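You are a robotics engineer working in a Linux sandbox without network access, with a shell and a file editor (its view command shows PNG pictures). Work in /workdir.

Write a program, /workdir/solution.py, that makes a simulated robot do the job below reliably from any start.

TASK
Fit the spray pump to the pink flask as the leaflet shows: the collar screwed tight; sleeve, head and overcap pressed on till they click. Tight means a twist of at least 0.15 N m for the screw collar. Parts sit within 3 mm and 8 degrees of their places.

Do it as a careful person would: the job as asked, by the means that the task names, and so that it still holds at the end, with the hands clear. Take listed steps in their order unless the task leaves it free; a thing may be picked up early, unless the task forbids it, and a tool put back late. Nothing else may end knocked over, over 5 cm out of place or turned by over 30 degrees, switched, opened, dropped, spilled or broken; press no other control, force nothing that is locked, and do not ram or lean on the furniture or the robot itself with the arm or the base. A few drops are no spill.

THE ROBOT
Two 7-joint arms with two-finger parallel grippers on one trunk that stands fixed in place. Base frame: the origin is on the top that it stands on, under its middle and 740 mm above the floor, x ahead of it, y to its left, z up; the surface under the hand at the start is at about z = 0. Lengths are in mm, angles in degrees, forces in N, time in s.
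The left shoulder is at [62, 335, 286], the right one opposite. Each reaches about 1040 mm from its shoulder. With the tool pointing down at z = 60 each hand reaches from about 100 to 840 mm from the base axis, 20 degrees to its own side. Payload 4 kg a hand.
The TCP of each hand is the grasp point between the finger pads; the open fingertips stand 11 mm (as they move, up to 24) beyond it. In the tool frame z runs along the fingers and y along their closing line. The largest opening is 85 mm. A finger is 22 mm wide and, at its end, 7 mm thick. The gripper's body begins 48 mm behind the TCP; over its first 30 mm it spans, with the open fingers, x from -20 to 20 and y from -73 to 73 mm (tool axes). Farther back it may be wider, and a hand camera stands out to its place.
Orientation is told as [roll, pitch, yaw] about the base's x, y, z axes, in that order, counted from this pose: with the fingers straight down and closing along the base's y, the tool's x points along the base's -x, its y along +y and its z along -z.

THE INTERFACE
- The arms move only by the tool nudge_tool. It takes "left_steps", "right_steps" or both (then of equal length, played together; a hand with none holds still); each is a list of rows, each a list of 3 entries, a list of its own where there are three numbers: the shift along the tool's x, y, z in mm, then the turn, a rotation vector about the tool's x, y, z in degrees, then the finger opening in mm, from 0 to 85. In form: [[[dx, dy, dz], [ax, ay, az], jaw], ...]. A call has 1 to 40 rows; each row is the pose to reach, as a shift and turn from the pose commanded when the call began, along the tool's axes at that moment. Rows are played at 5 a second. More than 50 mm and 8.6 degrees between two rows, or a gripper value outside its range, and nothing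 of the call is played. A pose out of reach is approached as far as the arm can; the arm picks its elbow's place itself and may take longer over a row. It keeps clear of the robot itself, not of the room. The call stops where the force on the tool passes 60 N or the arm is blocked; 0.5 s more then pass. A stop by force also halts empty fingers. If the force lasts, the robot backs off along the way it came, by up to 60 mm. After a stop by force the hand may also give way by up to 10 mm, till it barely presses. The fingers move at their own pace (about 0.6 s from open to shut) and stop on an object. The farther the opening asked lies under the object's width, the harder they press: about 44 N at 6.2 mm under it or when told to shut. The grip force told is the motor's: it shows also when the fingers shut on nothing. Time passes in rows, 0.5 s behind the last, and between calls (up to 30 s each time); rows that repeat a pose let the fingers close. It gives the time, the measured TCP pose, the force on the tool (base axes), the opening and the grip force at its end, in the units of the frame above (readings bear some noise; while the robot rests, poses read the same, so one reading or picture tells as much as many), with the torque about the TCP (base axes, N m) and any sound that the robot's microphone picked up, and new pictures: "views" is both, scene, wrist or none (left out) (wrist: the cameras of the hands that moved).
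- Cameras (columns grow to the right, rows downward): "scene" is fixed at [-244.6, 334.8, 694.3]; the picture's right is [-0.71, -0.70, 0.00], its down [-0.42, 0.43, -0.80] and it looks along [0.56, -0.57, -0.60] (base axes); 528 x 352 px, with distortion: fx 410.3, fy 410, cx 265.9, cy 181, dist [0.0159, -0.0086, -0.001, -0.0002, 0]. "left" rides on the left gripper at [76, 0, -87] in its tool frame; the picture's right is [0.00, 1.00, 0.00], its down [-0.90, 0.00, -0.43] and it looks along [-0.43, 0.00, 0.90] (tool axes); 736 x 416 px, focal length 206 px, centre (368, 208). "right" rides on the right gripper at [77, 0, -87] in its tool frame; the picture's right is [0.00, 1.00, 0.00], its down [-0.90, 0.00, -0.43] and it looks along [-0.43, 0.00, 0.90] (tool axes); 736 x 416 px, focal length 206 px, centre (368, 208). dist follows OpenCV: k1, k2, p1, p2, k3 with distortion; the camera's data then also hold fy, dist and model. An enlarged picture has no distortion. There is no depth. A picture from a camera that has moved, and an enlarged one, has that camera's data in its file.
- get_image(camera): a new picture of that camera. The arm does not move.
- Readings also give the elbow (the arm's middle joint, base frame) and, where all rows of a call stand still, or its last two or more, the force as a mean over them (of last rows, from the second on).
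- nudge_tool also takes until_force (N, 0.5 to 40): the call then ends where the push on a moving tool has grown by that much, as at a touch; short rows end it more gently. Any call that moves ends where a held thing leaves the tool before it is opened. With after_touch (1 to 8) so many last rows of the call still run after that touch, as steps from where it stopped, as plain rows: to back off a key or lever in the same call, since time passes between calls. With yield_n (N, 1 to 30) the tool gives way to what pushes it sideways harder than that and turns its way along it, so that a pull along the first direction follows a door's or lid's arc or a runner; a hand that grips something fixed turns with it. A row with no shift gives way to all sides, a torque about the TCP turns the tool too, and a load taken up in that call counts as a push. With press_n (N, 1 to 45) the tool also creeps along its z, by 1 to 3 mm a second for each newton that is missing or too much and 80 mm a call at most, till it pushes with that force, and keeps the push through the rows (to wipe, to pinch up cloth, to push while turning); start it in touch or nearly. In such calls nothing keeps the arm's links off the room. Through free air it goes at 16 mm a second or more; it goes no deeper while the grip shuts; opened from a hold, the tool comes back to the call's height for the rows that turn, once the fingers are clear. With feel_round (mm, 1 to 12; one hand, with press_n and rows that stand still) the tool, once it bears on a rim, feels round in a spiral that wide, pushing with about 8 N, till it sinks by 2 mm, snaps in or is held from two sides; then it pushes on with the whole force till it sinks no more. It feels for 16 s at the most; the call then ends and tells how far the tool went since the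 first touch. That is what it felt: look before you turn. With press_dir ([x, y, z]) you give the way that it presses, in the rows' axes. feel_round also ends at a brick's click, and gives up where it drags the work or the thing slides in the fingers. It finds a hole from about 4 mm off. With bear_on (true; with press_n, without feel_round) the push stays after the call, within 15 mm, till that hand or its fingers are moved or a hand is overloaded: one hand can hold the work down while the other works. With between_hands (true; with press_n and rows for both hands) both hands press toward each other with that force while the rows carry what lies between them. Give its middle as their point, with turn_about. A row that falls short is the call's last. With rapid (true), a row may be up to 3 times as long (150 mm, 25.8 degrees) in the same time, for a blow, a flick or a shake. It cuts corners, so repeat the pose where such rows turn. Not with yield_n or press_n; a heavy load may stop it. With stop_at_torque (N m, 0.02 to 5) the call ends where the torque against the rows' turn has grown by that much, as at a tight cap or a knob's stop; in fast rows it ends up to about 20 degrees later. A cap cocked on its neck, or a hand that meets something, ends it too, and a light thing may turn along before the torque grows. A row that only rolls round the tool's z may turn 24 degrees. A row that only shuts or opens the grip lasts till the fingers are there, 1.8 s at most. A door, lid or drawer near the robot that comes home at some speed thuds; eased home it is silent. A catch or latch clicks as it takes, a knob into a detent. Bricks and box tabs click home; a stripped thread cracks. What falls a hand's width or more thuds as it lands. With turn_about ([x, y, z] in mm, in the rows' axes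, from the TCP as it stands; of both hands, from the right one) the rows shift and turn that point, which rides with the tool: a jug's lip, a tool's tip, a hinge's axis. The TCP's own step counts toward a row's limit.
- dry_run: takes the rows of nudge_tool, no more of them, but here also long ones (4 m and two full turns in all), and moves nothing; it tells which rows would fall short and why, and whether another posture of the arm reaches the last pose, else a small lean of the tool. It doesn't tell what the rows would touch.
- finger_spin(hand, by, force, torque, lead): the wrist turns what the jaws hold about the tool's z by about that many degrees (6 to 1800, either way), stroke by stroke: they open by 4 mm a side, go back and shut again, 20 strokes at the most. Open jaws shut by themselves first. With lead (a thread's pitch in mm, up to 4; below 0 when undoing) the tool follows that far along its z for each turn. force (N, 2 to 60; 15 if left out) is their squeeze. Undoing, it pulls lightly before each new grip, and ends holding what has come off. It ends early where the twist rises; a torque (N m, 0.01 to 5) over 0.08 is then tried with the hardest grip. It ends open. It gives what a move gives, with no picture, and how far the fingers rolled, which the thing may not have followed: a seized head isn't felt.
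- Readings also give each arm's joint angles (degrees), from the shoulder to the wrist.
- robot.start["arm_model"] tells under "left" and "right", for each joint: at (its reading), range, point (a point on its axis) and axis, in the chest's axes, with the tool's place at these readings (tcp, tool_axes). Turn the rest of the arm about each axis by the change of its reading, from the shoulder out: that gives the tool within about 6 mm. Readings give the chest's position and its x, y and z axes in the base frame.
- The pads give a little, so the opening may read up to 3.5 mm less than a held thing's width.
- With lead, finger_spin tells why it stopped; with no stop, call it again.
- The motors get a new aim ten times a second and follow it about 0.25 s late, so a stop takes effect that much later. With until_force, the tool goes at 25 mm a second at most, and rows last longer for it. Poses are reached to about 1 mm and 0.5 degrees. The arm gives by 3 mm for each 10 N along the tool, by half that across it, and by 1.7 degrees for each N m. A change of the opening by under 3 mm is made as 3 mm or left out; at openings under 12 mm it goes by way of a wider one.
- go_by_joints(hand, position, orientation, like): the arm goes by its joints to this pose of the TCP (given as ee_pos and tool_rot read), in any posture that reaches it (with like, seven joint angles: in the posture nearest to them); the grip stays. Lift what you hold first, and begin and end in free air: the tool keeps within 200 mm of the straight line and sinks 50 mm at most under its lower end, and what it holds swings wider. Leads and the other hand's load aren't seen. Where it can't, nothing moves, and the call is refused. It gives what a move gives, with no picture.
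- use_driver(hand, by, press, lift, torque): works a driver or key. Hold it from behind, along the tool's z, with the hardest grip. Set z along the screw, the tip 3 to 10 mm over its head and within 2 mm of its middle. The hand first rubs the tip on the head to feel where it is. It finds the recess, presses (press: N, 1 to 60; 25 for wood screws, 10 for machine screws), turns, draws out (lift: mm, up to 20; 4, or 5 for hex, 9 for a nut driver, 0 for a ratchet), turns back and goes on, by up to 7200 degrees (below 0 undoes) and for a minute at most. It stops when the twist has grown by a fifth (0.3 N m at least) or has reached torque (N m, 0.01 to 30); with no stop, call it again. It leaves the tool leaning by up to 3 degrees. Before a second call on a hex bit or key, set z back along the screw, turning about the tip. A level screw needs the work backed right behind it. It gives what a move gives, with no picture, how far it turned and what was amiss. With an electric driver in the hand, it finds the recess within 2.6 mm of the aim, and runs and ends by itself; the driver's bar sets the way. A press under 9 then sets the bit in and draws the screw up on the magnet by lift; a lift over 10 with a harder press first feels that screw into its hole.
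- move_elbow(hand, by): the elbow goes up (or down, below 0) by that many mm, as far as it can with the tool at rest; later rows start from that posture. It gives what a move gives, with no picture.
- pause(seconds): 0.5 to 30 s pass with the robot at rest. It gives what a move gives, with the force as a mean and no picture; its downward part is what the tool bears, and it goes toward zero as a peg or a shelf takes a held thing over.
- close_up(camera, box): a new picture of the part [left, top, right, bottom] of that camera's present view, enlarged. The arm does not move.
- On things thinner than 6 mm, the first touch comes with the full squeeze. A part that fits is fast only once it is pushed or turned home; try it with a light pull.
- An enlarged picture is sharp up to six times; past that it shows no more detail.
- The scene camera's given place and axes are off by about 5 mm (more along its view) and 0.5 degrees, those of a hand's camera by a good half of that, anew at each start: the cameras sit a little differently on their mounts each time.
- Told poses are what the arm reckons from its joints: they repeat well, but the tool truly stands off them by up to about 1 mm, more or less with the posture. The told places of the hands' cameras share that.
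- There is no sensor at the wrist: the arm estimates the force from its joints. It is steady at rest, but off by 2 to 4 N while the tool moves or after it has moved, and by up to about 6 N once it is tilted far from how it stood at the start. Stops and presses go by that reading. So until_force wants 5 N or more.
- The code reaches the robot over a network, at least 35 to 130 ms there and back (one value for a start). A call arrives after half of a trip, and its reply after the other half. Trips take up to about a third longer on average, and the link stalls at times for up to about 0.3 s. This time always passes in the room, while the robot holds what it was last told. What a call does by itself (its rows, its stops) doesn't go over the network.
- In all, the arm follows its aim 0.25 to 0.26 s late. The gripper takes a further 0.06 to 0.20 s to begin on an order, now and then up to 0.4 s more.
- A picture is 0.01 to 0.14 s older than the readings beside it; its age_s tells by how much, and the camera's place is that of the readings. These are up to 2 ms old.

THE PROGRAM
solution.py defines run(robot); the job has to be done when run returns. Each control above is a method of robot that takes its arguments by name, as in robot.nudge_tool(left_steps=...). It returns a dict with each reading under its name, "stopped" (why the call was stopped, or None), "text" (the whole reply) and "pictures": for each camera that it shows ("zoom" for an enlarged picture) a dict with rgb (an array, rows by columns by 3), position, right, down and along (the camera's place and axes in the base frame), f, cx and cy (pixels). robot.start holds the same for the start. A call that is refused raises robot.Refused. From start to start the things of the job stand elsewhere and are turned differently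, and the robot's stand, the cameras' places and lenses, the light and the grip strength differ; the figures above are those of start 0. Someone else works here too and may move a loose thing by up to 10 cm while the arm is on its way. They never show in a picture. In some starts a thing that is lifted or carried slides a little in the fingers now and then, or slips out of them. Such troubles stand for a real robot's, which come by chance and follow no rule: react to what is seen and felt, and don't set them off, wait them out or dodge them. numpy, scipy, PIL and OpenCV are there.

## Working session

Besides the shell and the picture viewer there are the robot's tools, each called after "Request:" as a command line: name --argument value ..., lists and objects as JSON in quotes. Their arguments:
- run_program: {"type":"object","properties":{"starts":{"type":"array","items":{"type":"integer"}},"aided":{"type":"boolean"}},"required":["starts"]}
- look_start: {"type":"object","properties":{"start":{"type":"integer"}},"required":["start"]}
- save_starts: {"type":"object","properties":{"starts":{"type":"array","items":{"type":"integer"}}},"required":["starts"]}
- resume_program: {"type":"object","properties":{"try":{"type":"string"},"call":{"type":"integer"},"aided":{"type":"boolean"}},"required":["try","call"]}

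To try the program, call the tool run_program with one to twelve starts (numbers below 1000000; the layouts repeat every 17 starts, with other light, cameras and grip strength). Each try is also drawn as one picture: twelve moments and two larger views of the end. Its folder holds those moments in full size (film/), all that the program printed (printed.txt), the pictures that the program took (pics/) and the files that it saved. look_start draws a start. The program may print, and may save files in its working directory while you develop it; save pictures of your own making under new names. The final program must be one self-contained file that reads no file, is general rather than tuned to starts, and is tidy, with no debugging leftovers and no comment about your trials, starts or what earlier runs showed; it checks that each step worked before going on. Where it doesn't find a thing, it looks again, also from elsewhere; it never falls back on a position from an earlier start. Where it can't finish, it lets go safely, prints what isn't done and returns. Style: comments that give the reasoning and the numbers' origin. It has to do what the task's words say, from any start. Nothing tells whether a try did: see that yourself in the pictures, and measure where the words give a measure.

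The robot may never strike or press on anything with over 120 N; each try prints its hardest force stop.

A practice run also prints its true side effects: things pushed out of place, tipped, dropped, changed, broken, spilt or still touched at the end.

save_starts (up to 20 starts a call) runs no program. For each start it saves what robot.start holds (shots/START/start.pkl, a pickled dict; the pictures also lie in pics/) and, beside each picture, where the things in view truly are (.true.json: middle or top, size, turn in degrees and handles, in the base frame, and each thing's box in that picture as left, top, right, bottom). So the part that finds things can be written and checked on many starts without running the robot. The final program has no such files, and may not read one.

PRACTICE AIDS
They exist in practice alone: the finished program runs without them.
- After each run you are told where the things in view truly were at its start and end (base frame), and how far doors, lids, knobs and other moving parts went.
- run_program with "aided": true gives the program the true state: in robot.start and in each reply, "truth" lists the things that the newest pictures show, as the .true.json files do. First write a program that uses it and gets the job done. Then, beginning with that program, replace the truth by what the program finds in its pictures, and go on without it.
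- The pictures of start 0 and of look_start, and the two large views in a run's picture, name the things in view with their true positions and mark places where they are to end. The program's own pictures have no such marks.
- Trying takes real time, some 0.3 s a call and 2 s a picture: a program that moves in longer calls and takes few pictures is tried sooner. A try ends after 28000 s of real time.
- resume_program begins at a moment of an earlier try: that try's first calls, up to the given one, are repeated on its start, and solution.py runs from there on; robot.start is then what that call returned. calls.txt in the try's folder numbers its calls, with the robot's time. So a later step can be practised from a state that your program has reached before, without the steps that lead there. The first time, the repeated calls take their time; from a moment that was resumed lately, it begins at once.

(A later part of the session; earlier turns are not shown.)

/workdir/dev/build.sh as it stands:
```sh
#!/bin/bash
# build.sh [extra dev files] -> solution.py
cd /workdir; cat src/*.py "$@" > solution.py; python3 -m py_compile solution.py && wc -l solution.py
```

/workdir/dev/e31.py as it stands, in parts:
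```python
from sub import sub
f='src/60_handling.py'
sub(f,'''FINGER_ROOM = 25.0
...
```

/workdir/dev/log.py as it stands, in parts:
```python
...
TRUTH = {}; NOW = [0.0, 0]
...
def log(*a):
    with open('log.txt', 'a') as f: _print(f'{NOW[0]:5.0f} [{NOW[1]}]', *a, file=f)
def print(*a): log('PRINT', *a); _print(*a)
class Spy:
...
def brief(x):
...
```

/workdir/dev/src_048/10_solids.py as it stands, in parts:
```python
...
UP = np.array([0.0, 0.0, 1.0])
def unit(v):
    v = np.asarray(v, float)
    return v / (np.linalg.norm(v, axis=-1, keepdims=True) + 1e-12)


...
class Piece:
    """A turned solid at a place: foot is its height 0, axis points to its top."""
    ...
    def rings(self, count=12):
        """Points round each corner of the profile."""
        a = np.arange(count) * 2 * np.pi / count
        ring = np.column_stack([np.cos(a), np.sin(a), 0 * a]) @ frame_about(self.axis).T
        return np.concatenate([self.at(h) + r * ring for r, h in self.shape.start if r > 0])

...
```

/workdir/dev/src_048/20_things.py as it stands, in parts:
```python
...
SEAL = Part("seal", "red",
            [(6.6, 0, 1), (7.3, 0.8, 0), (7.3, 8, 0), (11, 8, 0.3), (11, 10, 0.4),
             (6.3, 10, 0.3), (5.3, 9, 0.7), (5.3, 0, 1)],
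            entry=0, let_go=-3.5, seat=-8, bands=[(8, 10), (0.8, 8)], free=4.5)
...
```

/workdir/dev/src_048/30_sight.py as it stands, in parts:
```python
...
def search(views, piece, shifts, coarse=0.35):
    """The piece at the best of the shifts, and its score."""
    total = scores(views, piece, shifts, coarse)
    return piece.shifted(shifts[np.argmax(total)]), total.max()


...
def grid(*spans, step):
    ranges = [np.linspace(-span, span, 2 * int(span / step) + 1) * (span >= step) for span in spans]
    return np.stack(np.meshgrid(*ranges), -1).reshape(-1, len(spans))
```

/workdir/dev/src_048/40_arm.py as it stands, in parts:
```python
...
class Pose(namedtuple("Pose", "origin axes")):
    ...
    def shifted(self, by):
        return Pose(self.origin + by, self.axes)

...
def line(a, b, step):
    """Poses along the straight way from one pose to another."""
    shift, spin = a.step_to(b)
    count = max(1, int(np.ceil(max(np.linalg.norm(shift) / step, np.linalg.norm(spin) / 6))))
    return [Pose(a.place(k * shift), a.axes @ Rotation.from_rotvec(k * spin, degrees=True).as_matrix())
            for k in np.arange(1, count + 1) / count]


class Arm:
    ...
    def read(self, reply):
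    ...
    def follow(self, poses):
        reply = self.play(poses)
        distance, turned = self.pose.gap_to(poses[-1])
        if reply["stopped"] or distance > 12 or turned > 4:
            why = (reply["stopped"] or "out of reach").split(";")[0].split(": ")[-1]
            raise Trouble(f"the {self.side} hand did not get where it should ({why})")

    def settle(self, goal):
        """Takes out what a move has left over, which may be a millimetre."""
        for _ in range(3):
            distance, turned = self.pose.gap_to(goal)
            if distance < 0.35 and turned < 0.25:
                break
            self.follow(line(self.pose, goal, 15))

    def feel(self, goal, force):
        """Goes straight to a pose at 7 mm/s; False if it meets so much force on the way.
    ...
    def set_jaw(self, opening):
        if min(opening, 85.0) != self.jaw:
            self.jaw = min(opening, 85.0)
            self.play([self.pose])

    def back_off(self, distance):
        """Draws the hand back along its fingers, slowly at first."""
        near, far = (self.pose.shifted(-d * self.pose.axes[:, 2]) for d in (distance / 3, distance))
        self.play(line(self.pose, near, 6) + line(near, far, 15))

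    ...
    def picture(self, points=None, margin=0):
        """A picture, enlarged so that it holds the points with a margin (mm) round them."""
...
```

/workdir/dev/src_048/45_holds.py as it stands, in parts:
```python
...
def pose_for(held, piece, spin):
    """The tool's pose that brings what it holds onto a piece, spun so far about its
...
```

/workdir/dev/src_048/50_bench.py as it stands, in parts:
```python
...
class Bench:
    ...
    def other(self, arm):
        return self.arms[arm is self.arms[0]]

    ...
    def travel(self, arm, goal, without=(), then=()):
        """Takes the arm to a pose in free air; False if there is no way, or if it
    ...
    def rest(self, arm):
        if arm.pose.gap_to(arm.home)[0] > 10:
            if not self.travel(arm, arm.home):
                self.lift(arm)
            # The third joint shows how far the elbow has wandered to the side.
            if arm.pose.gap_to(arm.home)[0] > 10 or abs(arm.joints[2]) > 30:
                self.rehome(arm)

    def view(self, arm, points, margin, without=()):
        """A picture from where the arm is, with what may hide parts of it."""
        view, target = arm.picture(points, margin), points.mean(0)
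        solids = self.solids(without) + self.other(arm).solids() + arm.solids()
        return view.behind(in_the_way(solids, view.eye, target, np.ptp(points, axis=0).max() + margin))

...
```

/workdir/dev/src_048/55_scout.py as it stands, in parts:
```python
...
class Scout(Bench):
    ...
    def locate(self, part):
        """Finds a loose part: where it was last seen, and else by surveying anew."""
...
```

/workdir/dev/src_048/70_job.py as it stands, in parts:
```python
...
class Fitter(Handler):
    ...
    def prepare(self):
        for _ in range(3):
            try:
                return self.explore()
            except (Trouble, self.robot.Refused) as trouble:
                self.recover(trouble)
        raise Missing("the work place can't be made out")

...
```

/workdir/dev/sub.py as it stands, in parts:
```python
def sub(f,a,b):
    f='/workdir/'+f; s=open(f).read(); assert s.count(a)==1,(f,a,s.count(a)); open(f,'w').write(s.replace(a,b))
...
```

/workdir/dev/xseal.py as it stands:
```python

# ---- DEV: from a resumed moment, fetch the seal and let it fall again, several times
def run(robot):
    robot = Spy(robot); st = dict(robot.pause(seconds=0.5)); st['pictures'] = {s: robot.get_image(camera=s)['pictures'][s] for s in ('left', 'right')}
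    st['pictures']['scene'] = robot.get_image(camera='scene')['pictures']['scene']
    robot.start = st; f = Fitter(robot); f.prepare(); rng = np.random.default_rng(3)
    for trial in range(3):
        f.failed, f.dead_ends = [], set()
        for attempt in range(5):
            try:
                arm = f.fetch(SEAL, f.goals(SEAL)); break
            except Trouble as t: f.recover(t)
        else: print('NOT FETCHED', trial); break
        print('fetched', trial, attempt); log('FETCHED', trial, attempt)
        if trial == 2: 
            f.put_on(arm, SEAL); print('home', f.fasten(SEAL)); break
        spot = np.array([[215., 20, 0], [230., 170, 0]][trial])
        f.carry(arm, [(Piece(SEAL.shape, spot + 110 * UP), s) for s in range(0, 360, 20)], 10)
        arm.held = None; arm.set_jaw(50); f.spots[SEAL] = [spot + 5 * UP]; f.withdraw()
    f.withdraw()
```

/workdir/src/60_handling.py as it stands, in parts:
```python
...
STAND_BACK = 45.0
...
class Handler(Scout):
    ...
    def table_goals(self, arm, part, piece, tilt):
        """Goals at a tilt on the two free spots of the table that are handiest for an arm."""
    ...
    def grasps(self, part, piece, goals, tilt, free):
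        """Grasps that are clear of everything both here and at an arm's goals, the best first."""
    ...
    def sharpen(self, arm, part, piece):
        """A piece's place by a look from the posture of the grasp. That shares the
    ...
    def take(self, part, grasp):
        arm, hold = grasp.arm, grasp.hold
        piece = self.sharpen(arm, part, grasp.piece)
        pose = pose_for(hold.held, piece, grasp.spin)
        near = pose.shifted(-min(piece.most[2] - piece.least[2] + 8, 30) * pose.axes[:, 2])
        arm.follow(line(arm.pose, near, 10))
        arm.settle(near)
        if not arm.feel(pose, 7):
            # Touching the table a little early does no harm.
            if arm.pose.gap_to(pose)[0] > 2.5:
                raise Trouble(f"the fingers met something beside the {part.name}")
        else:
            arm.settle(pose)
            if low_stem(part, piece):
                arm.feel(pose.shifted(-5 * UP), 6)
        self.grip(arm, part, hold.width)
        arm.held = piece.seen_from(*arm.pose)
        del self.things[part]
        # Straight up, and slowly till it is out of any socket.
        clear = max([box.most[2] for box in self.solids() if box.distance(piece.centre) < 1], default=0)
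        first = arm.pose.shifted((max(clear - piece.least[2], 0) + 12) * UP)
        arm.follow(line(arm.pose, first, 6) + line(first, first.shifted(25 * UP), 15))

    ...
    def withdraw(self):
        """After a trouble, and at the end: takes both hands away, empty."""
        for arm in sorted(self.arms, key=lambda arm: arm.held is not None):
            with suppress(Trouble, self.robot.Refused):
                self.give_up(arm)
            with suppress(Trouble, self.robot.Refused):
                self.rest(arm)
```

Request:
resume_program --try "048_start117" --call 210 --aided true

```text
start 117: the program ran to its end; ended at 956 s after 410 calls; force stops 0; side effects: none; picture: runs/049_start117/film.png
truly, at the start (base frame, mm): neck seal middle [432.0, 383.0, 5.0], turned 70.0 degrees; pump body middle [296.0, 365.0, 54.0], turned -70.0 degrees; pump piston middle [343.0, 235.0, 30.0], turned -70.0 degrees; screw collar middle [440.0, 154.0, 13.0], turned 18.0 degrees; collar sleeve middle [425.0, -33.0, 11.0], turned -165.0 degrees; spray head middle [354.0, -264.0, 7.0], turned 128.0 degrees; spray overcap middle [267.0, -255.0, 21.0], turned 144.0 degrees; square spray flask middle [350.0, 100.0, 58.0], turned -90.0 degrees; leaflet middle [591.0, 79.0, 133.0], turned -93.0 degrees; closure holder middle [340.0, -120.0, 9.0], turned -90.0 degrees; pump holder middle [319.0, 300.0, 41.0], turned -70.0 degrees
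truly, at the end (base frame, mm): neck seal middle [350.0, 100.0, 105.0], turned 108.0 degrees; pump body middle [296.0, 365.0, 54.0], turned -70.0 degrees; pump piston middle [343.0, 235.0, 30.0], turned -70.0 degrees; screw collar middle [440.0, 154.0, 13.0], turned 18.0 degrees; collar sleeve middle [425.0, -33.0, 11.0], turned -165.0 degrees; spray head middle [354.0, -264.0, 7.0], turned 128.0 degrees; spray overcap middle [267.0, -255.0, 21.0], turned 144.0 degrees; pump holder middle [319.0, 300.0, 41.0], turned -70.0 degrees; leaflet middle [591.0, 79.0, 133.0], turned -93.0 degrees; square spray flask middle [350.0, 100.0, 58.0], turned -90.0 degrees
Trying again, as the fingers did not close on the seal.
Trying again, as the fingers did not close on the seal.
fetched 0 2
fetched 1 0
fetched 2 0
home True
```

```bash
cd /workdir; W=210 dev/L 049_start117 440 900 'look|      \[' | head -90
```

```text
 450 [90] recognise -> [A(171 0.74 <[146.07 -6.6 9.74] ax[-0 0 -1.]>) A(17 0.36 <[146.08 -6.57 1.01] ax[0 -0 1.]>)] 
 450 [90] colour 0.81 support 0.74
 450 [90] examine seal [149.66 -5.62 6 ] -> <[146.07 -6.6 10 ] ax[-0 0 -1.]> 
 450 [90] pick NONE seal 0 4.5
 450 [90] pick NONE seal 0 1.0
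 470 [94] sharpen right seal <[146.07 -6.6 10 ] ax[-0 0 -1.]> -> <[146.07 -6.47 10 ] ax[-0 0 -1.]> 
 481 [101] take seal G(right held<[3.08 0 19.18] ax[0.71 0 0.71]> spin138 open32) RAISED Trouble('the fingers did not close on the seal')
 481 [101] PRINT Trying again, as the fingers did not close on the seal.
 489 [105] withdraw -> None 
 495 [111] recognise -> [A(165 0.72 <[140.23 -0.17 9.47] ax[-0 -0 -1.]>) A(11 0.33 <[140.18 -0.14 0.8 ] ax[0 0 1.]>)] 
 495 [111] colour 0.82 support 0.72
 495 [111] examine seal [146.07 -6.6 5 ] -> <[140.23 -0.17 10 ] ax[-0 -0 -1.]> 
 495 [111] pick NONE seal 0 4.5
 495 [111] pick NONE seal 0 1.0
 513 [114] sharpen right seal <[140.23 -0.17 10 ] ax[-0 -0 -1.]> -> <[140.61 0.04 10 ] ax[-0 -0 -1.]> 
 527 [124] take seal G(right held<[3.08 0 19.18] ax[0.71 0 0.71]> spin60 open32) RAISED Trouble('the fingers did not close on the seal') T[121, -5, 5] tilt180 z[0, 10]
 527 [124] PRINT Trying again, as the fingers did not close on the seal.
 535 [128] withdraw -> None 
 542 [134] recognise -> [A(173 0.75 <[121.03 -4.59 9.78] ax[-0 -0 -1.]>) A(13 0.34 <[121.02 -4.55 1.05] ax[0 -0 1.]>)] T[121, -5, 5] tilt180 z[0, 10] 
 542 [134] colour 0.79 support 0.75
 542 [134] examine seal [140.23 -0.17 5 ] -> <[121.03 -4.59 10 ] ax[-0 -0 -1.]> T[121, -5, 5] tilt180 z[0, 10] 
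 542 [134] pick NONE seal 0 4.5
 542 [134] pick NONE seal 0 1.0
 561 [137] sharpen right seal <[121.03 -4.59 10 ] ax[-0 -0 -1.]> -> <[121.41 -4.96 10 ] ax[-0 0 -1.]> T[121, -5, 5] tilt180 z[0, 10] 
 577 [148] take seal G(right held<[3.08 0 19.18] ax[0.71 0 0.71]> spin132 open32) -> None w13.9 ([129.4 -12.2 62.8] t45.2 y-42) T[121, -5, 41] tilt180 z[36, 46] 
 577 [149] ! dry_run right hand would fall short: row 25, 26, 27, 28, 29, 30, 31, 32 (row 25: joint 6, 7 at its end (1 is at the shoulder); short by 3.0 mm and 40.0 degrees; another posture of the arm reaches t
 577 [150] ! dry_run right hand would fall short: row 25, 26, 27, 28 (row 25: joint 6, 7 at its end (1 is at the shoulder); short by 2.0 mm and 9.0 degrees; another posture of the arm reaches the last pose)
 582 [153] ! dry_run right hand would fall short: row 25, 26, 27, 28, 29 (row 25: joint 6, 7 at its end (1 is at the shoulder); short by 3.0 mm and 37.0 degrees; another posture of the arm reaches the last pose
 587 [155] carry right [72] 42 -> ([220.59 33.72 28.46] t44.8 y160) 
 596 [161] ! nudge_tool stopped in row 4 (right hand): the force on the tool changed by as much as was asked; the commanded pose now lies on the row's line, as far along as the tool got
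 600 [163] set_down right seal [72] -> None T[213, 36, 5] tilt0 z[0, 10] 
 612 [171] recognise -> [A(151 0.80 <[214.18 37.21 0.03] ax[0 -0 1.]>) A(52 0.44 <[214.19 37.18 9.47] ax[-0 0 -1.]>)] T[213, 36, 5] tilt0 z[0, 10] 
 612 [171] colour 0.79 support 0.80
 612 [171] examine seal [198.59 41.09 14.7 ] -> <[214.18 37.21 0 ] ax[0 -0 1.]> T[213, 36, 5] tilt0 z[0, 10] 
 623 [176] sharpen right seal <[214.18 37.21 0 ] ax[0 -0 1.]> -> <[212.97 35.99 0 ] ax[0 -0 1.]> T[213, 36, 5] tilt0 z[0, 10] 
 639 [187] take seal G(right held<[0 0 28.69] ax[0 0 -1.]> spin336 open32) -> None w22.1 ([213.6 36.2 65.6] t0.1 y66) T[213, 36, 42] tilt0 z[37, 47] 
 639 [187] PRINT fetched 0 2
 639 [187] FETCHED 0 2
 640 [189] carry right [18] 10 -> ([215.43 20.05 138.7 ] t0.1 y70) 
 642 [190] ! nudge_tool heard: thud
 650 [194] withdraw -> None 
 657 [200] recognise -> [A(-38 0.08 <[203.72 5.2 17.07] ax[0.86 -0.43 -0.29]>) A(-51 0.08 <[209.99 -3.07 14.38] ax[-0.85 0.44 0.28]>)] T[274, 28, 8] tilt60 z[-6, 22] cpu3
 657 [200] examine seal [215 20 5.] -> None T[274, 28, 8] tilt60 z[-6, 22] cpu4
 690 [226] survey -> None flask[350.69 102.23 269.84] walls[348.01 104.92 270.05] leaflet[590.01 79.21 266.51] pump holder[319.61 303.09 289.91] closure holder[339.44 -120 270 ]
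 705 [234] recognise -> [A(115 0.77 <[277.49 32.85 5.14] ax[-0.54 -0.66 0.52]>) A(22 0.38 <[271.8 26.3 10.85] ax[0.55 0.66 -0.51]>)] T[274, 28, 8] tilt60 z[-6, 22] cpu4
 705 [234] colour 0.64 support 0.77
 705 [234] examine seal [271.93 26.83 6 ] -> <[277.49 32.85 5.82] ax[-0.54 -0.66 0.52]> T[274, 28, 8] tilt60 z[-6, 22] cpu4
 720 [240] sharpen right seal <[277.49 32.85 5.82] ax[-0.54 -0.66 0.52]> -> <[276.76 31.86 5.82] ax[-0.55 -0.65 0.52]> T[274, 28, 8] tilt60 z[-6, 22] 
 738 [252] take seal G(right held<[14.41 0 24.36] ax[-0.87 0 -0.5 ]> spin12 open32) -> None w22.1 ([266.1 23.3 71.3] t10.3 y56) T[275, 28, 48] tilt60 z[34, 62] 
 738 [252] PRINT fetched 1 0
 738 [252] FETCHED 1 0
 744 [254] carry right [18] 10 -> ([229.42 154.97 135.01] t60.2 y-90) 
 746 [255] ! nudge_tool heard: thud
 759 [260] rehome right -> None 
 759 [260] withdraw -> None 
 766 [266] recognise -> [A(-37 0.07 <[230.29 181.8 9.78] ax[0.77 -0.62 -0.12]>) A(-39 0.08 <[237.33 175.97 8.57] ax[-0.77 0.62 0.12]>)] T[219, 52, 5] tilt0 z[0, 10] 
 766 [266] examine seal [230 170 5.] -> None T[219, 52, 5] tilt0 z[0, 10] cpu3
 832 [322] survey -> None flask[350.21 101.81 270.36] walls[348.01 104.92 270.05] leaflet[590.01 79.21 266.51] pump holder[318.9 302.48 289.83] closure holder[340.51 -119.27 269.93]
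 853 [330] recognise -> [A(139 0.77 <[219.9 53.77 -0.2 ] ax[0 -0 1.]>) A(46 0.42 <[219.93 53.8 9.25] ax[-0 0 -1.]>)] T[219, 52, 5] tilt0 z[0, 10] 
 853 [330] colour 0.79 support 0.77
 853 [330] examine seal [220.9 54.3 6 ] -> <[219.9 53.77 0 ] ax[0 -0 1.]> T[219, 52, 5] tilt0 z[0, 10] 
 864 [336] sharpen right seal <[219.9 53.77 0 ] ax[0 -0 1.]> -> <[218.65 52.18 0 ] ax[0 -0 1.]> T[219, 52, 5] tilt0 z[0, 10] 
 880 [347] take seal G(right held<[0 0 28.69] ax[0 0 -1.]> spin336 open32) -> None w21.6 ([218.6 52.5 65.4] t0.1 y66) T[219, 53, 42] tilt0 z[37, 47] 
 880 [347] PRINT fetched 2 0
 880 [347] FETCHED 2 0
 883 [349] carry right [36] 18.50 -> ([349.28 100.75 133.1 ] t0.1 y60) 
 892 [358] fit_in_hand -> [<[348.76 100.27 122.59] ax[0 0 1.]> [0.68 0.59] [-0.03 0.02 -0.71]] T[349, 100, 128] tilt0 z[123, 133] cpu3
 892 [358] align right seal [0 -0 1.] -> ([349.58 99.93 132.71] t0.2 y60) now([348.9 99.9 151.5] t0.1 y60) held<[0.3 -0.31 28.91] ax[0 0 -1.]> T[349, 100, 128] tilt0 z[123, 133] cpu4
```

```bash
cd /workdir && awk '$1>=469 && $1<=483 || $1>=512 && $1<=529 || $1>=560 && $1<=578' runs/049_start117/log.txt | cut -c1-230; sed -n 1,60p dev/log.py | cut -c1-220; ls runs/049_start117/ runs/049_start117/film
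```

```text
  470 [94] sharpen right seal <[146.07  -6.6   10.  ] ax[-0.  0. -1.]> -> <[146.07  -6.47  10.  ] ax[-0.  0. -1.]>   
  481 [101] take seal G(right held<[ 3.08  0.   19.18] ax[0.71 0.   0.71]> spin138 open32) RAISED Trouble('the fingers did not close on the seal')
  481 [101] PRINT Trying again, as the fingers did not close on the seal.
  513 [114] sharpen right seal <[140.23  -0.17  10.  ] ax[-0. -0. -1.]> -> <[140.61   0.04  10.  ] ax[-0. -0. -1.]>   
  527 [124] take seal G(right held<[ 3.08  0.   19.18] ax[0.71 0.   0.71]> spin60 open32) RAISED Trouble('the fingers did not close on the seal')  T[121.0, -5.0, 5.0] tilt180 z[0.0, 10.0]
  527 [124] PRINT Trying again, as the fingers did not close on the seal.
  561 [137] sharpen right seal <[121.03  -4.59  10.  ] ax[-0. -0. -1.]> -> <[121.41  -4.96  10.  ] ax[-0.  0. -1.]>    T[121.0, -5.0, 5.0] tilt180 z[0.0, 10.0] 
  577 [148] take seal G(right held<[ 3.08  0.   19.18] ax[0.71 0.   0.71]> spin132 open32) -> None w13.9 ([129.4 -12.2  62.8] t45.2 y-42)   T[121.0, -5.0, 41.0] tilt180 z[36.0, 46.0] 
  577 [149]    ! dry_run right hand would fall short: row 25, 26, 27, 28, 29, 30, 31, 32 (row 25: joint 6, 7 at its end (1 is at the shoulder); short by 3.0 mm and 40.0 degrees; another posture of the arm reaches the last pose)
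  577 [150]    ! dry_run right hand would fall short: row 25, 26, 27, 28 (row 25: joint 6, 7 at its end (1 is at the shoulder); short by 2.0 mm and 9.0 degrees; another posture of the arm reaches the last pose)


# ---- DEV ONLY -------------------------------------------------------------
import os, pickle, time, json, traceback
np.set_printoptions(precision=2, suppress=True, legacy='1.21')
TRUTH = {}; NOW = [0.0, 0]
TN = dict(zip(PARTS, ['neck seal','pump body','pump spring','pump piston','screw collar','collar sleeve','spray head','spray overcap']))
_print = print
def log(*a):
    with open('log.txt', 'a') as f: _print(f'{NOW[0]:5.0f} [{NOW[1]}]', *a, file=f)
def print(*a): log('PRINT', *a); _print(*a)
class Spy:
    STD = ('time', 'left_', 'right_', 'chest', 'head pan', 'left joints', 'right joints')
    def __init__(s, robot):
        s.r, s.start, s.Refused = robot, robot.start, robot.Refused
        s.note(robot.start)
    def note(s, r):
        for t in r.get('truth') or []:
            o = TRUTH.get(t['name'])
            if t['name'] in ('spray head', 'pump piston', 'square spray flask') and o and (o['yaw'], o['centre'], o['tilt']) != (t['yaw'], t['centre'], t['tilt']) and t['centre'][2] < 150: log('      YAW', t['name'], t['
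            TRUTH[t['name']] = t
        if 'time' in r: NOW[0] = float(r['time'])
    def __getattr__(s, name):
        def call(**kw):
            NOW[1] += 1
            try: r = getattr(s.r, name)(**kw)
            except s.Refused as e: log('   ! REFUSED', name, str(e)[:200]); raise
            s.note(r)
            x = ' | '.join(l for l in r['text'].split('\n') if l and not l.startswith(s.STD) and not l.startswith('stops so far'))
            if name not in ('close_up', 'get_image') and x and (name != 'dry_run' or 'short' in x): log('   !', name, x[:230])
            return r
        return call
def brief(x):
    if isinstance(x, (Part, Fixture)): return x.name
    if isinstance(x, Arm): return x.side
    if isinstance(x, Piece): return f'<{x.foot} ax{x.axis}>'
    if isinstance(x, Pose): return f'({x.origin} t{x.tilt:.1f} y{azimuth(x.axes[:,0]):.0f})'
    if isinstance(x, Grasp): return f'G({x.arm.side} held{brief(x.hold.held)} spin{x.spin} open{x.opening:.0f})'
    if isinstance(x, Answer): return f'A({x.score:.0f} {x.support:.2f} {brief(x.piece)})'
    if isinstance(x, View): return 'V'
    if isinstance(x, (float, np.floating)): return f'{x:.2f}'
    if isinstance(x, np.ndarray): return str(x) if x.size <= 6 else '..'
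    if isinstance(x, (list, tuple)): return '[' + ' '.join(brief(y) for y in x) + ']' if len(x) <= 3 else f'[{len(x)}]'
    if isinstance(x, dict): return '{}'
    return str(x)
def truth(a):
    for x in a:
        if isinstance(x, Piece): x = next((p for p in PARTS if p.shape is x.shape), None)
        if isinstance(x, Part) and TN[x] in TRUTH: t = TRUTH[TN[x]]; return f"  T{t['centre']} tilt{t['tilt']} z{t['foot_top_z']}" + (f" yaw{t.get('yaw')}" if x is HEAD else '')
    return ''
def _strip(x):
    if isinstance(x, View): return x.but(cache={})
    if isinstance(x, list): return [_strip(y) for y in x]
    return x.name if isinstance(x, Part) else x
class _P(pickle.Pickler):
    def reducer_override(s, o):
        if isinstance(o, (View, Box, Piece, Shape)): return dict, ({'_cls': type(o).__name__, **o.__dict__},)
        return NotImplemented
def keep(tag, a):
    os.makedirs('k', exist_ok=True); _P(open(f'k/{NOW[1]:04d}_{tag}.pkl', 'wb')).dump([_strip(x) for x in a])
runs/049_start117/:
calls.txt
film
film.png
k
log.txt
pics
printed.txt
solution.py

runs/049_start117/film:
00_0s.png
01_49s.png
02_80s.png
03_119s.png
04_172s.png
05_219s.png
06_309s.png
07_380s.png
08_556s.png
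09_766s.png
10_853s.png
11_956s.png
```

```bash
cd /workdir && cat > dev/xseal2.py <<'EOF'

# ---- DEV: grips the inverted seal with offsets, without lifting it
def run(robot):
    robot = Spy(robot); st = dict(robot.pause(seconds=0.5)); st['pictures'] = {s: robot.get_image(camera=s)['pictures'][s] for s in ('left', 'right')}
    st['pictures']['scene'] = robot.get_image(camera='scene')['pictures']['scene']
    robot.start = st; f = Fitter(robot); f.prepare()
    piece = f.locate(SEAL)
    goals = {arm: f.table_goals(arm, SEAL, piece, 90) for arm in f.arms}
    for g in f.grasps(SEAL, piece, goals, 90, -3):
        arm, pose = g.arm, pose_for(g.hold.held, g.piece, g.spin); back = pose.shifted(-STAND_BACK * pose.axes[:, 2])
        f.rest(f.other(arm)); arm.set_jaw(g.opening)
        if f.travel(arm, back, then=[pose, pose.shifted(90 * UP)]): break
    fw = unit(pose.axes[:, 2] * [1, 1, 0]); log('forward', fw, brief(g))
    for k, (df, du) in enumerate([(2, 0), (4, 0), (2, 1), (4, 1), (2, -1), (3, 2), (0, -1), (0, 0), (0, 1), (5, 0.5)]):
        t = TRUTH['neck seal']
        if t['tilt'] < 170: log('TURNED', t); break
        piece = Piece(SEAL.shape, [*t['centre'][:2], 10], -UP)
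        pose = pose_for(g.hold.held, piece, g.spin); back = pose.shifted(-STAND_BACK * pose.axes[:, 2])
        arm.follow(line(arm.pose, back, 10))
        try: piece = f.sharpen(arm, SEAL, piece)
        except Trouble as e: log(e); continue
        pose = pose_for(g.hold.held, piece, g.spin).shifted(df * fw + du * UP); near = pose.shifted(-18 * pose.axes[:, 2])
        arm.follow(line(arm.pose, near, 10)); arm.settle(near); ok = arm.feel(pose, 7); arm.settle(pose)
        if k in (0, 7):
            free = arm.force; r = arm.feel(pose.shifted(-6 * UP), 6); log('touch', r, arm.pose.origin - pose.origin, arm.force - free); arm.settle(pose)
        off = arm.pose.origin - pose.origin; free = arm.force
        arm.set_jaw(10.6); v = arm.picture(piece.rings(), 12); t2 = TRUTH['neck seal']
        print('X', (df, du), ok, 'off', np.round([off @ fw, off[2]], 1), 'w', arm.opening, 'F', np.round(arm.force - free), t['centre'], '->', t2['centre'], t2['tilt'])
        arm.set_jaw(32); arm.back_off(STAND_BACK); arm.picture(piece.rings(), 25)
    f.withdraw()
EOF
dev/build.sh dev/log.py dev/xseal2.py
```

```text
2576 solution.py
```

Request:
resume_program --try "048_start117" --call 210 --aided true

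```text
start 117: the program crashed; ended at 465 s after 93 calls; force stops 0; side effects: none; picture: runs/050_start117/film.png
truly, at the start (base frame, mm): neck seal middle [432.0, 383.0, 5.0], turned 70.0 degrees; pump body middle [296.0, 365.0, 54.0], turned -70.0 degrees; pump piston middle [343.0, 235.0, 30.0], turned -70.0 degrees; screw collar middle [440.0, 154.0, 13.0], turned 18.0 degrees; collar sleeve middle [425.0, -33.0, 11.0], turned -165.0 degrees; spray head middle [354.0, -264.0, 7.0], turned 128.0 degrees; spray overcap middle [267.0, -255.0, 21.0], turned 144.0 degrees; square spray flask middle [350.0, 100.0, 58.0], turned -90.0 degrees; leaflet middle [591.0, 79.0, 133.0], turned -93.0 degrees; closure holder middle [340.0, -120.0, 9.0], turned -90.0 degrees; pump holder middle [319.0, 300.0, 41.0], turned -70.0 degrees
truly, at the end (base frame, mm): 
Traceback (most recent call last):
  File "solution.py", line 2561, in run
    t = TRUTH['neck seal']
        ~~~~~^^^^^^^^^^^^^
KeyError: 'neck seal'
```

```bash
cd /workdir && python3 - <<'EOF'
s=open('dev/xseal2.py').read()
s=s.replace("""        t = TRUTH['neck seal']
        if t['tilt'] < 170: log('TURNED', t); break
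        piece = Piece(SEAL.shape, [*t['centre'][:2], 10], -UP)
""","")
s=s.replace("""        arm.set_jaw(10.6); v = arm.picture(piece.rings(), 12); t2 = TRUTH['neck seal']
        print('X', (df, du), ok, 'off', np.round([off @ fw, off[2]], 1), 'w', arm.opening, 'F', np.round(arm.force - free), t['centre'], '->', t2['centre'], t2['tilt'])
        arm.set_jaw(32); arm.back_off(STAND_BACK); arm.picture(piece.rings(), 25)
""","""        arm.set_jaw(10.6); arm.picture(piece.rings(), 8); w, F = arm.opening, arm.force - free
        arm.set_jaw(32); arm.back_off(STAND_BACK); v = f.view(arm, piece.rings(), 30, [SEAL])
        new, sc = search([v], piece, grid(25, 25, 0, step=0.5), 0.5)
        print('X', (df, du), ok, 'off', np.round([off @ fw, off[2]], 1), 'w', w, 'F', np.round(F), 'moved', round((new.foot - piece.foot) @ fw, 1), 'score', round(sc)); piece = new
""")
open('dev/xseal2.py','w').write(s)
EOF
dev/build.sh dev/log.py dev/xseal2.py
```

```text
2574 solution.py
```

Request:
resume_program --try "048_start117" --call 210 --aided true

```text
start 117: the program ran to its end; ended at 667 s after 260 calls; force stops 1, the hardest at 60 N; side effects: none; picture: runs/051_start117/film.png
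truly, at the start (base frame, mm): neck seal middle [432.0, 383.0, 5.0], turned 70.0 degrees; pump body middle [296.0, 365.0, 54.0], turned -70.0 degrees; pump piston middle [343.0, 235.0, 30.0], turned -70.0 degrees; screw collar middle [440.0, 154.0, 13.0], turned 18.0 degrees; collar sleeve middle [425.0, -33.0, 11.0], turned -165.0 degrees; spray head middle [354.0, -264.0, 7.0], turned 128.0 degrees; spray overcap middle [267.0, -255.0, 21.0], turned 144.0 degrees; square spray flask middle [350.0, 100.0, 58.0], turned -90.0 degrees; leaflet middle [591.0, 79.0, 133.0], turned -93.0 degrees; closure holder middle [340.0, -120.0, 9.0], turned -90.0 degrees; pump holder middle [319.0, 300.0, 41.0], turned -70.0 degrees
truly, at the end (base frame, mm): 
X (2, 0) True off [0.2 0.5] w 13.9 F [-0.  0.  3.] moved 0.2 score 35
X (4, 0) True off [ 0.5 -0. ] w 13.9 F [-0.  1.  2.] moved -0.5 score 34
X (2, 1) True off [-0.1 -0.2] w 13.9 F [0. 0. 4.] moved 0.0 score 35
X (4, 1) True off [ 0.2 -0.2] w 13.9 F [-0.  0. -0.] moved -0.0 score 36
X (2, -1) True off [-0.5 -0.1] w 10.3 F [-0. -1.  2.] moved 12.8 score 12
X (3, 2) True off [0.2 0.7] w 13.7 F [-1.  1.  1.] moved -0.0 score 36
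X (0, -1) True off [-0.   0.6] w 20.9 F [-1. -0.  0.] moved 0.0 score 33
X (0, 0) True off [ 0.5 -0. ] w 13.7 F [ 0.  1. -2.] moved 0.0 score 34
X (0, 1) True off [-0.4 -0.1] w 13.7 F [ 0. -1.  2.] moved 0.0 score 33
X (5, 0.5) True off [0.1 0.1] w 13.7 F [ 0. -0.  3.] moved 0.0 score 33
```

```bash
cd /workdir && grep -n -B4 -A3 -E "60 N|passed|touch " runs/051_start117/log.txt | cut -c1-220 | head -60; grep -n "!" runs/051_start117/log.txt | cut -c1-200 | head
```

```text
8-  448 [90] examine seal [148.8   -6.39   6.  ] -> <[145.89  -6.44  10.  ] ax[-0.  0. -1.]>   
9-  464 [93] forward [-0.67  0.74 -0.  ] G(right held<[ 3.08  0.   19.18] ax[0.71 0.   0.71]> spin138 open32)
10-  466 [95] sharpen right seal <[145.89  -6.44  10.  ] ax[-0.  0. -1.]> -> <[146.14  -6.93  10.  ] ax[-0.  0. -1.]>   
11-  480 [105]    ! nudge_tool stopped in row 5 (right hand): the force on the tool changed by as much as was asked; the commanded pose now lies on the row's line, as far along as the tool got
12:  480 [105] touch False [ 0.68  0.3  -1.34] [-1.   0.1  0.6]
13-  488 [113] PRINT X (2, 0) True off [0.2 0.5] w 13.9 F [-0.  0.  3.] moved 0.2 score 35
14-  490 [115] sharpen right seal <[143.64  -8.93  10.  ] ax[-0.  0. -1.]> -> <[143.49  -9.22  10.  ] ax[-0.  0. -1.]>    T[146.0, -7.0, 5.0] tilt180 z[0.0, 10.0] 
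15-  507 [129] PRINT X (4, 0) True off [ 0.5 -0. ] w 13.9 F [-0.  1.  2.] moved -0.5 score 34
--
24-  580 [190] sharpen right seal <[132.21  -3.3   10.  ] ax[-0.  0. -1.]> -> <[132.7   -3.66  10.  ] ax[-0.  0. -1.]>    T[133.0, -3.0, 5.0] tilt180 z[0.0, 10.0] 
25-  597 [204] PRINT X (0, -1) True off [-0.   0.6] w 20.9 F [-1. -0.  0.] moved 0.0 score 33
26-  598 [206] sharpen right seal <[132.7   -3.66  10.  ] ax[-0.  0. -1.]> -> <[132.66  -2.91  10.  ] ax[-0.  0. -1.]>    T[132.0, -3.0, 5.0] tilt180 z[0.0, 10.0] 
27-  612 [216]    ! nudge_tool stopped in row 4 (right hand): the force on the tool changed by as much as was asked; the commanded pose now lies on the row's line, as far along as the tool got
28:  612 [216] touch False [ 0.62  0.18 -1.54] [0.6 0.4 1. ]
29:  617 [220]    ! nudge_tool stopped in row 1 (right hand): the force on the tool passed its limit at 60 N (the readings are from after the stop); the commanded pose is now the measured one
30-  621 [224] PRINT X (0, 0) True off [ 0.5 -0. ] w 13.7 F [ 0.  1. -2.] moved 0.0 score 34
31-  622 [226] sharpen right seal <[132.66  -2.91  10.  ] ax[-0.  0. -1.]> -> <[132.08  -2.37  10.  ] ax[-0.  0. -1.]>    T[132.0, -3.0, 6.0] tilt180 z[0.0, 11.0] 
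32-  640 [240] PRINT X (0, 1) True off [-0.4 -0.1] w 13.7 F [ 0. -1.  2.] moved 0.0 score 33
11:  480 [105]    ! nudge_tool stopped in row 5 (right hand): the force on the tool changed by as much as was asked; the commanded pose now lies on the row's line, as far along as the tool got
27:  612 [216]    ! nudge_tool stopped in row 4 (right hand): the force on the tool changed by as much as was asked; the commanded pose now lies on the row's line, as far along as the tool got
29:  617 [220]    ! nudge_tool stopped in row 1 (right hand): the force on the tool passed its limit at 60 N (the readings are from after the stop); the commanded pose is now the measured one
```

```bash
cd /workdir/dev && cat > e32.py <<'EOF'
from sub import sub
f='src/60_handling.py'
sub(f,'''        pose = pose_for(hold.held, piece, grasp.spin)
        near = pose.shifted(''','''        pose = pose_for(hold.held, piece, grasp.spin)
        if part is SEAL and piece.tilt > 170:
            # The fingers shut over its flange, and a leaning one may reach 1.5 mm lower than reckoned.
            pose = pose.shifted(1.7 * UP)
        near = pose.shifted(''')
EOF
python3 e32.py; cd ..; sed -i 's/for trial in range(3):/for trial in range(2):/; s/if trial == 2: /if trial == 1: /' dev/xseal.py; dev/build.sh dev/log.py dev/xseal.py
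```

```text
2569 solution.py
```

Request:
resume_program --try "048_start117" --call 210 --aided true

```text
start 117: the program ran to its end; ended at 733 s after 272 calls; force stops 0; side effects: none; picture: runs/052_start117/film.png
truly, at the start (base frame, mm): neck seal middle [432.0, 383.0, 5.0], turned 70.0 degrees; pump body middle [296.0, 365.0, 54.0], turned -70.0 degrees; pump piston middle [343.0, 235.0, 30.0], turned -70.0 degrees; screw collar middle [440.0, 154.0, 13.0], turned 18.0 degrees; collar sleeve middle [425.0, -33.0, 11.0], turned -165.0 degrees; spray head middle [354.0, -264.0, 7.0], turned 128.0 degrees; spray overcap middle [267.0, -255.0, 21.0], turned 144.0 degrees; square spray flask middle [350.0, 100.0, 58.0], turned -90.0 degrees; leaflet middle [591.0, 79.0, 133.0], turned -93.0 degrees; closure holder middle [340.0, -120.0, 9.0], turned -90.0 degrees; pump holder middle [319.0, 300.0, 41.0], turned -70.0 degrees
truly, at the end (base frame, mm): neck seal middle [350.0, 100.0, 105.0], turned 134.0 degrees; pump body middle [296.0, 365.0, 54.0], turned -70.0 degrees; pump piston middle [343.0, 235.0, 30.0], turned -70.0 degrees; screw collar middle [440.0, 154.0, 13.0], turned 18.0 degrees; collar sleeve middle [425.0, -33.0, 11.0], turned -165.0 degrees; spray head middle [354.0, -264.0, 7.0], turned 128.0 degrees; spray overcap middle [267.0, -255.0, 21.0], turned 144.0 degrees; pump holder middle [319.0, 300.0, 41.0], turned -70.0 degrees; leaflet middle [591.0, 79.0, 133.0], turned -93.0 degrees; square spray flask middle [350.0, 100.0, 58.0], turned -90.0 degrees
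fetched 0 0
fetched 1 0
home True
```

```bash
cd /workdir && dev/build.sh && awk 'length>120' solution.py | wc -l; grep -c -E "DEV|TRUTH|truth|open\(|pickle" solution.py; diff dev/solution_048.py solution.py; rm -rf dev/src_053; cp -r src dev/src_053; cp solution.py dev/solution_053.py
```

```text
2436 solution.py
0
0
1707a1708,1710
> # The seal's plug is too short for a hold in which its flange would reach the table before
> # the fingertips do. So it is laid on its side from this many mm higher, and falls the rest.
> FALL = {SEAL: 4.0}
1781,1782c1784,1786
<                 goals += [(Piece(shape, spot + shape.radius * UP - shape.middle * heading(bearing),
<                                  heading(bearing)), spin) for bearing in range(0, 360, 20) for spin in (0, 180)]
---
>                 middle = spot + (shape.radius + FALL.get(part, 0)) * UP
>                 goals += [(Piece(shape, middle - shape.middle * heading(bearing), heading(bearing)), spin)
>                           for bearing in range(0, 360, 20) for spin in (0, 180)]
1897a1902,1904
>         if part is SEAL and piece.tilt > 170:
>             # The fingers shut over its flange, and a leaning one may reach 1.5 mm lower than reckoned.
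>             pose = pose.shifted(1.7 * UP)
1953c1960
<             arm = self.pick(part, piece, goals, tilt, 1)
---
>             arm = self.pick(part, piece, goals, tilt, 1 - FALL.get(part, 0) * (tilt == 90))
```

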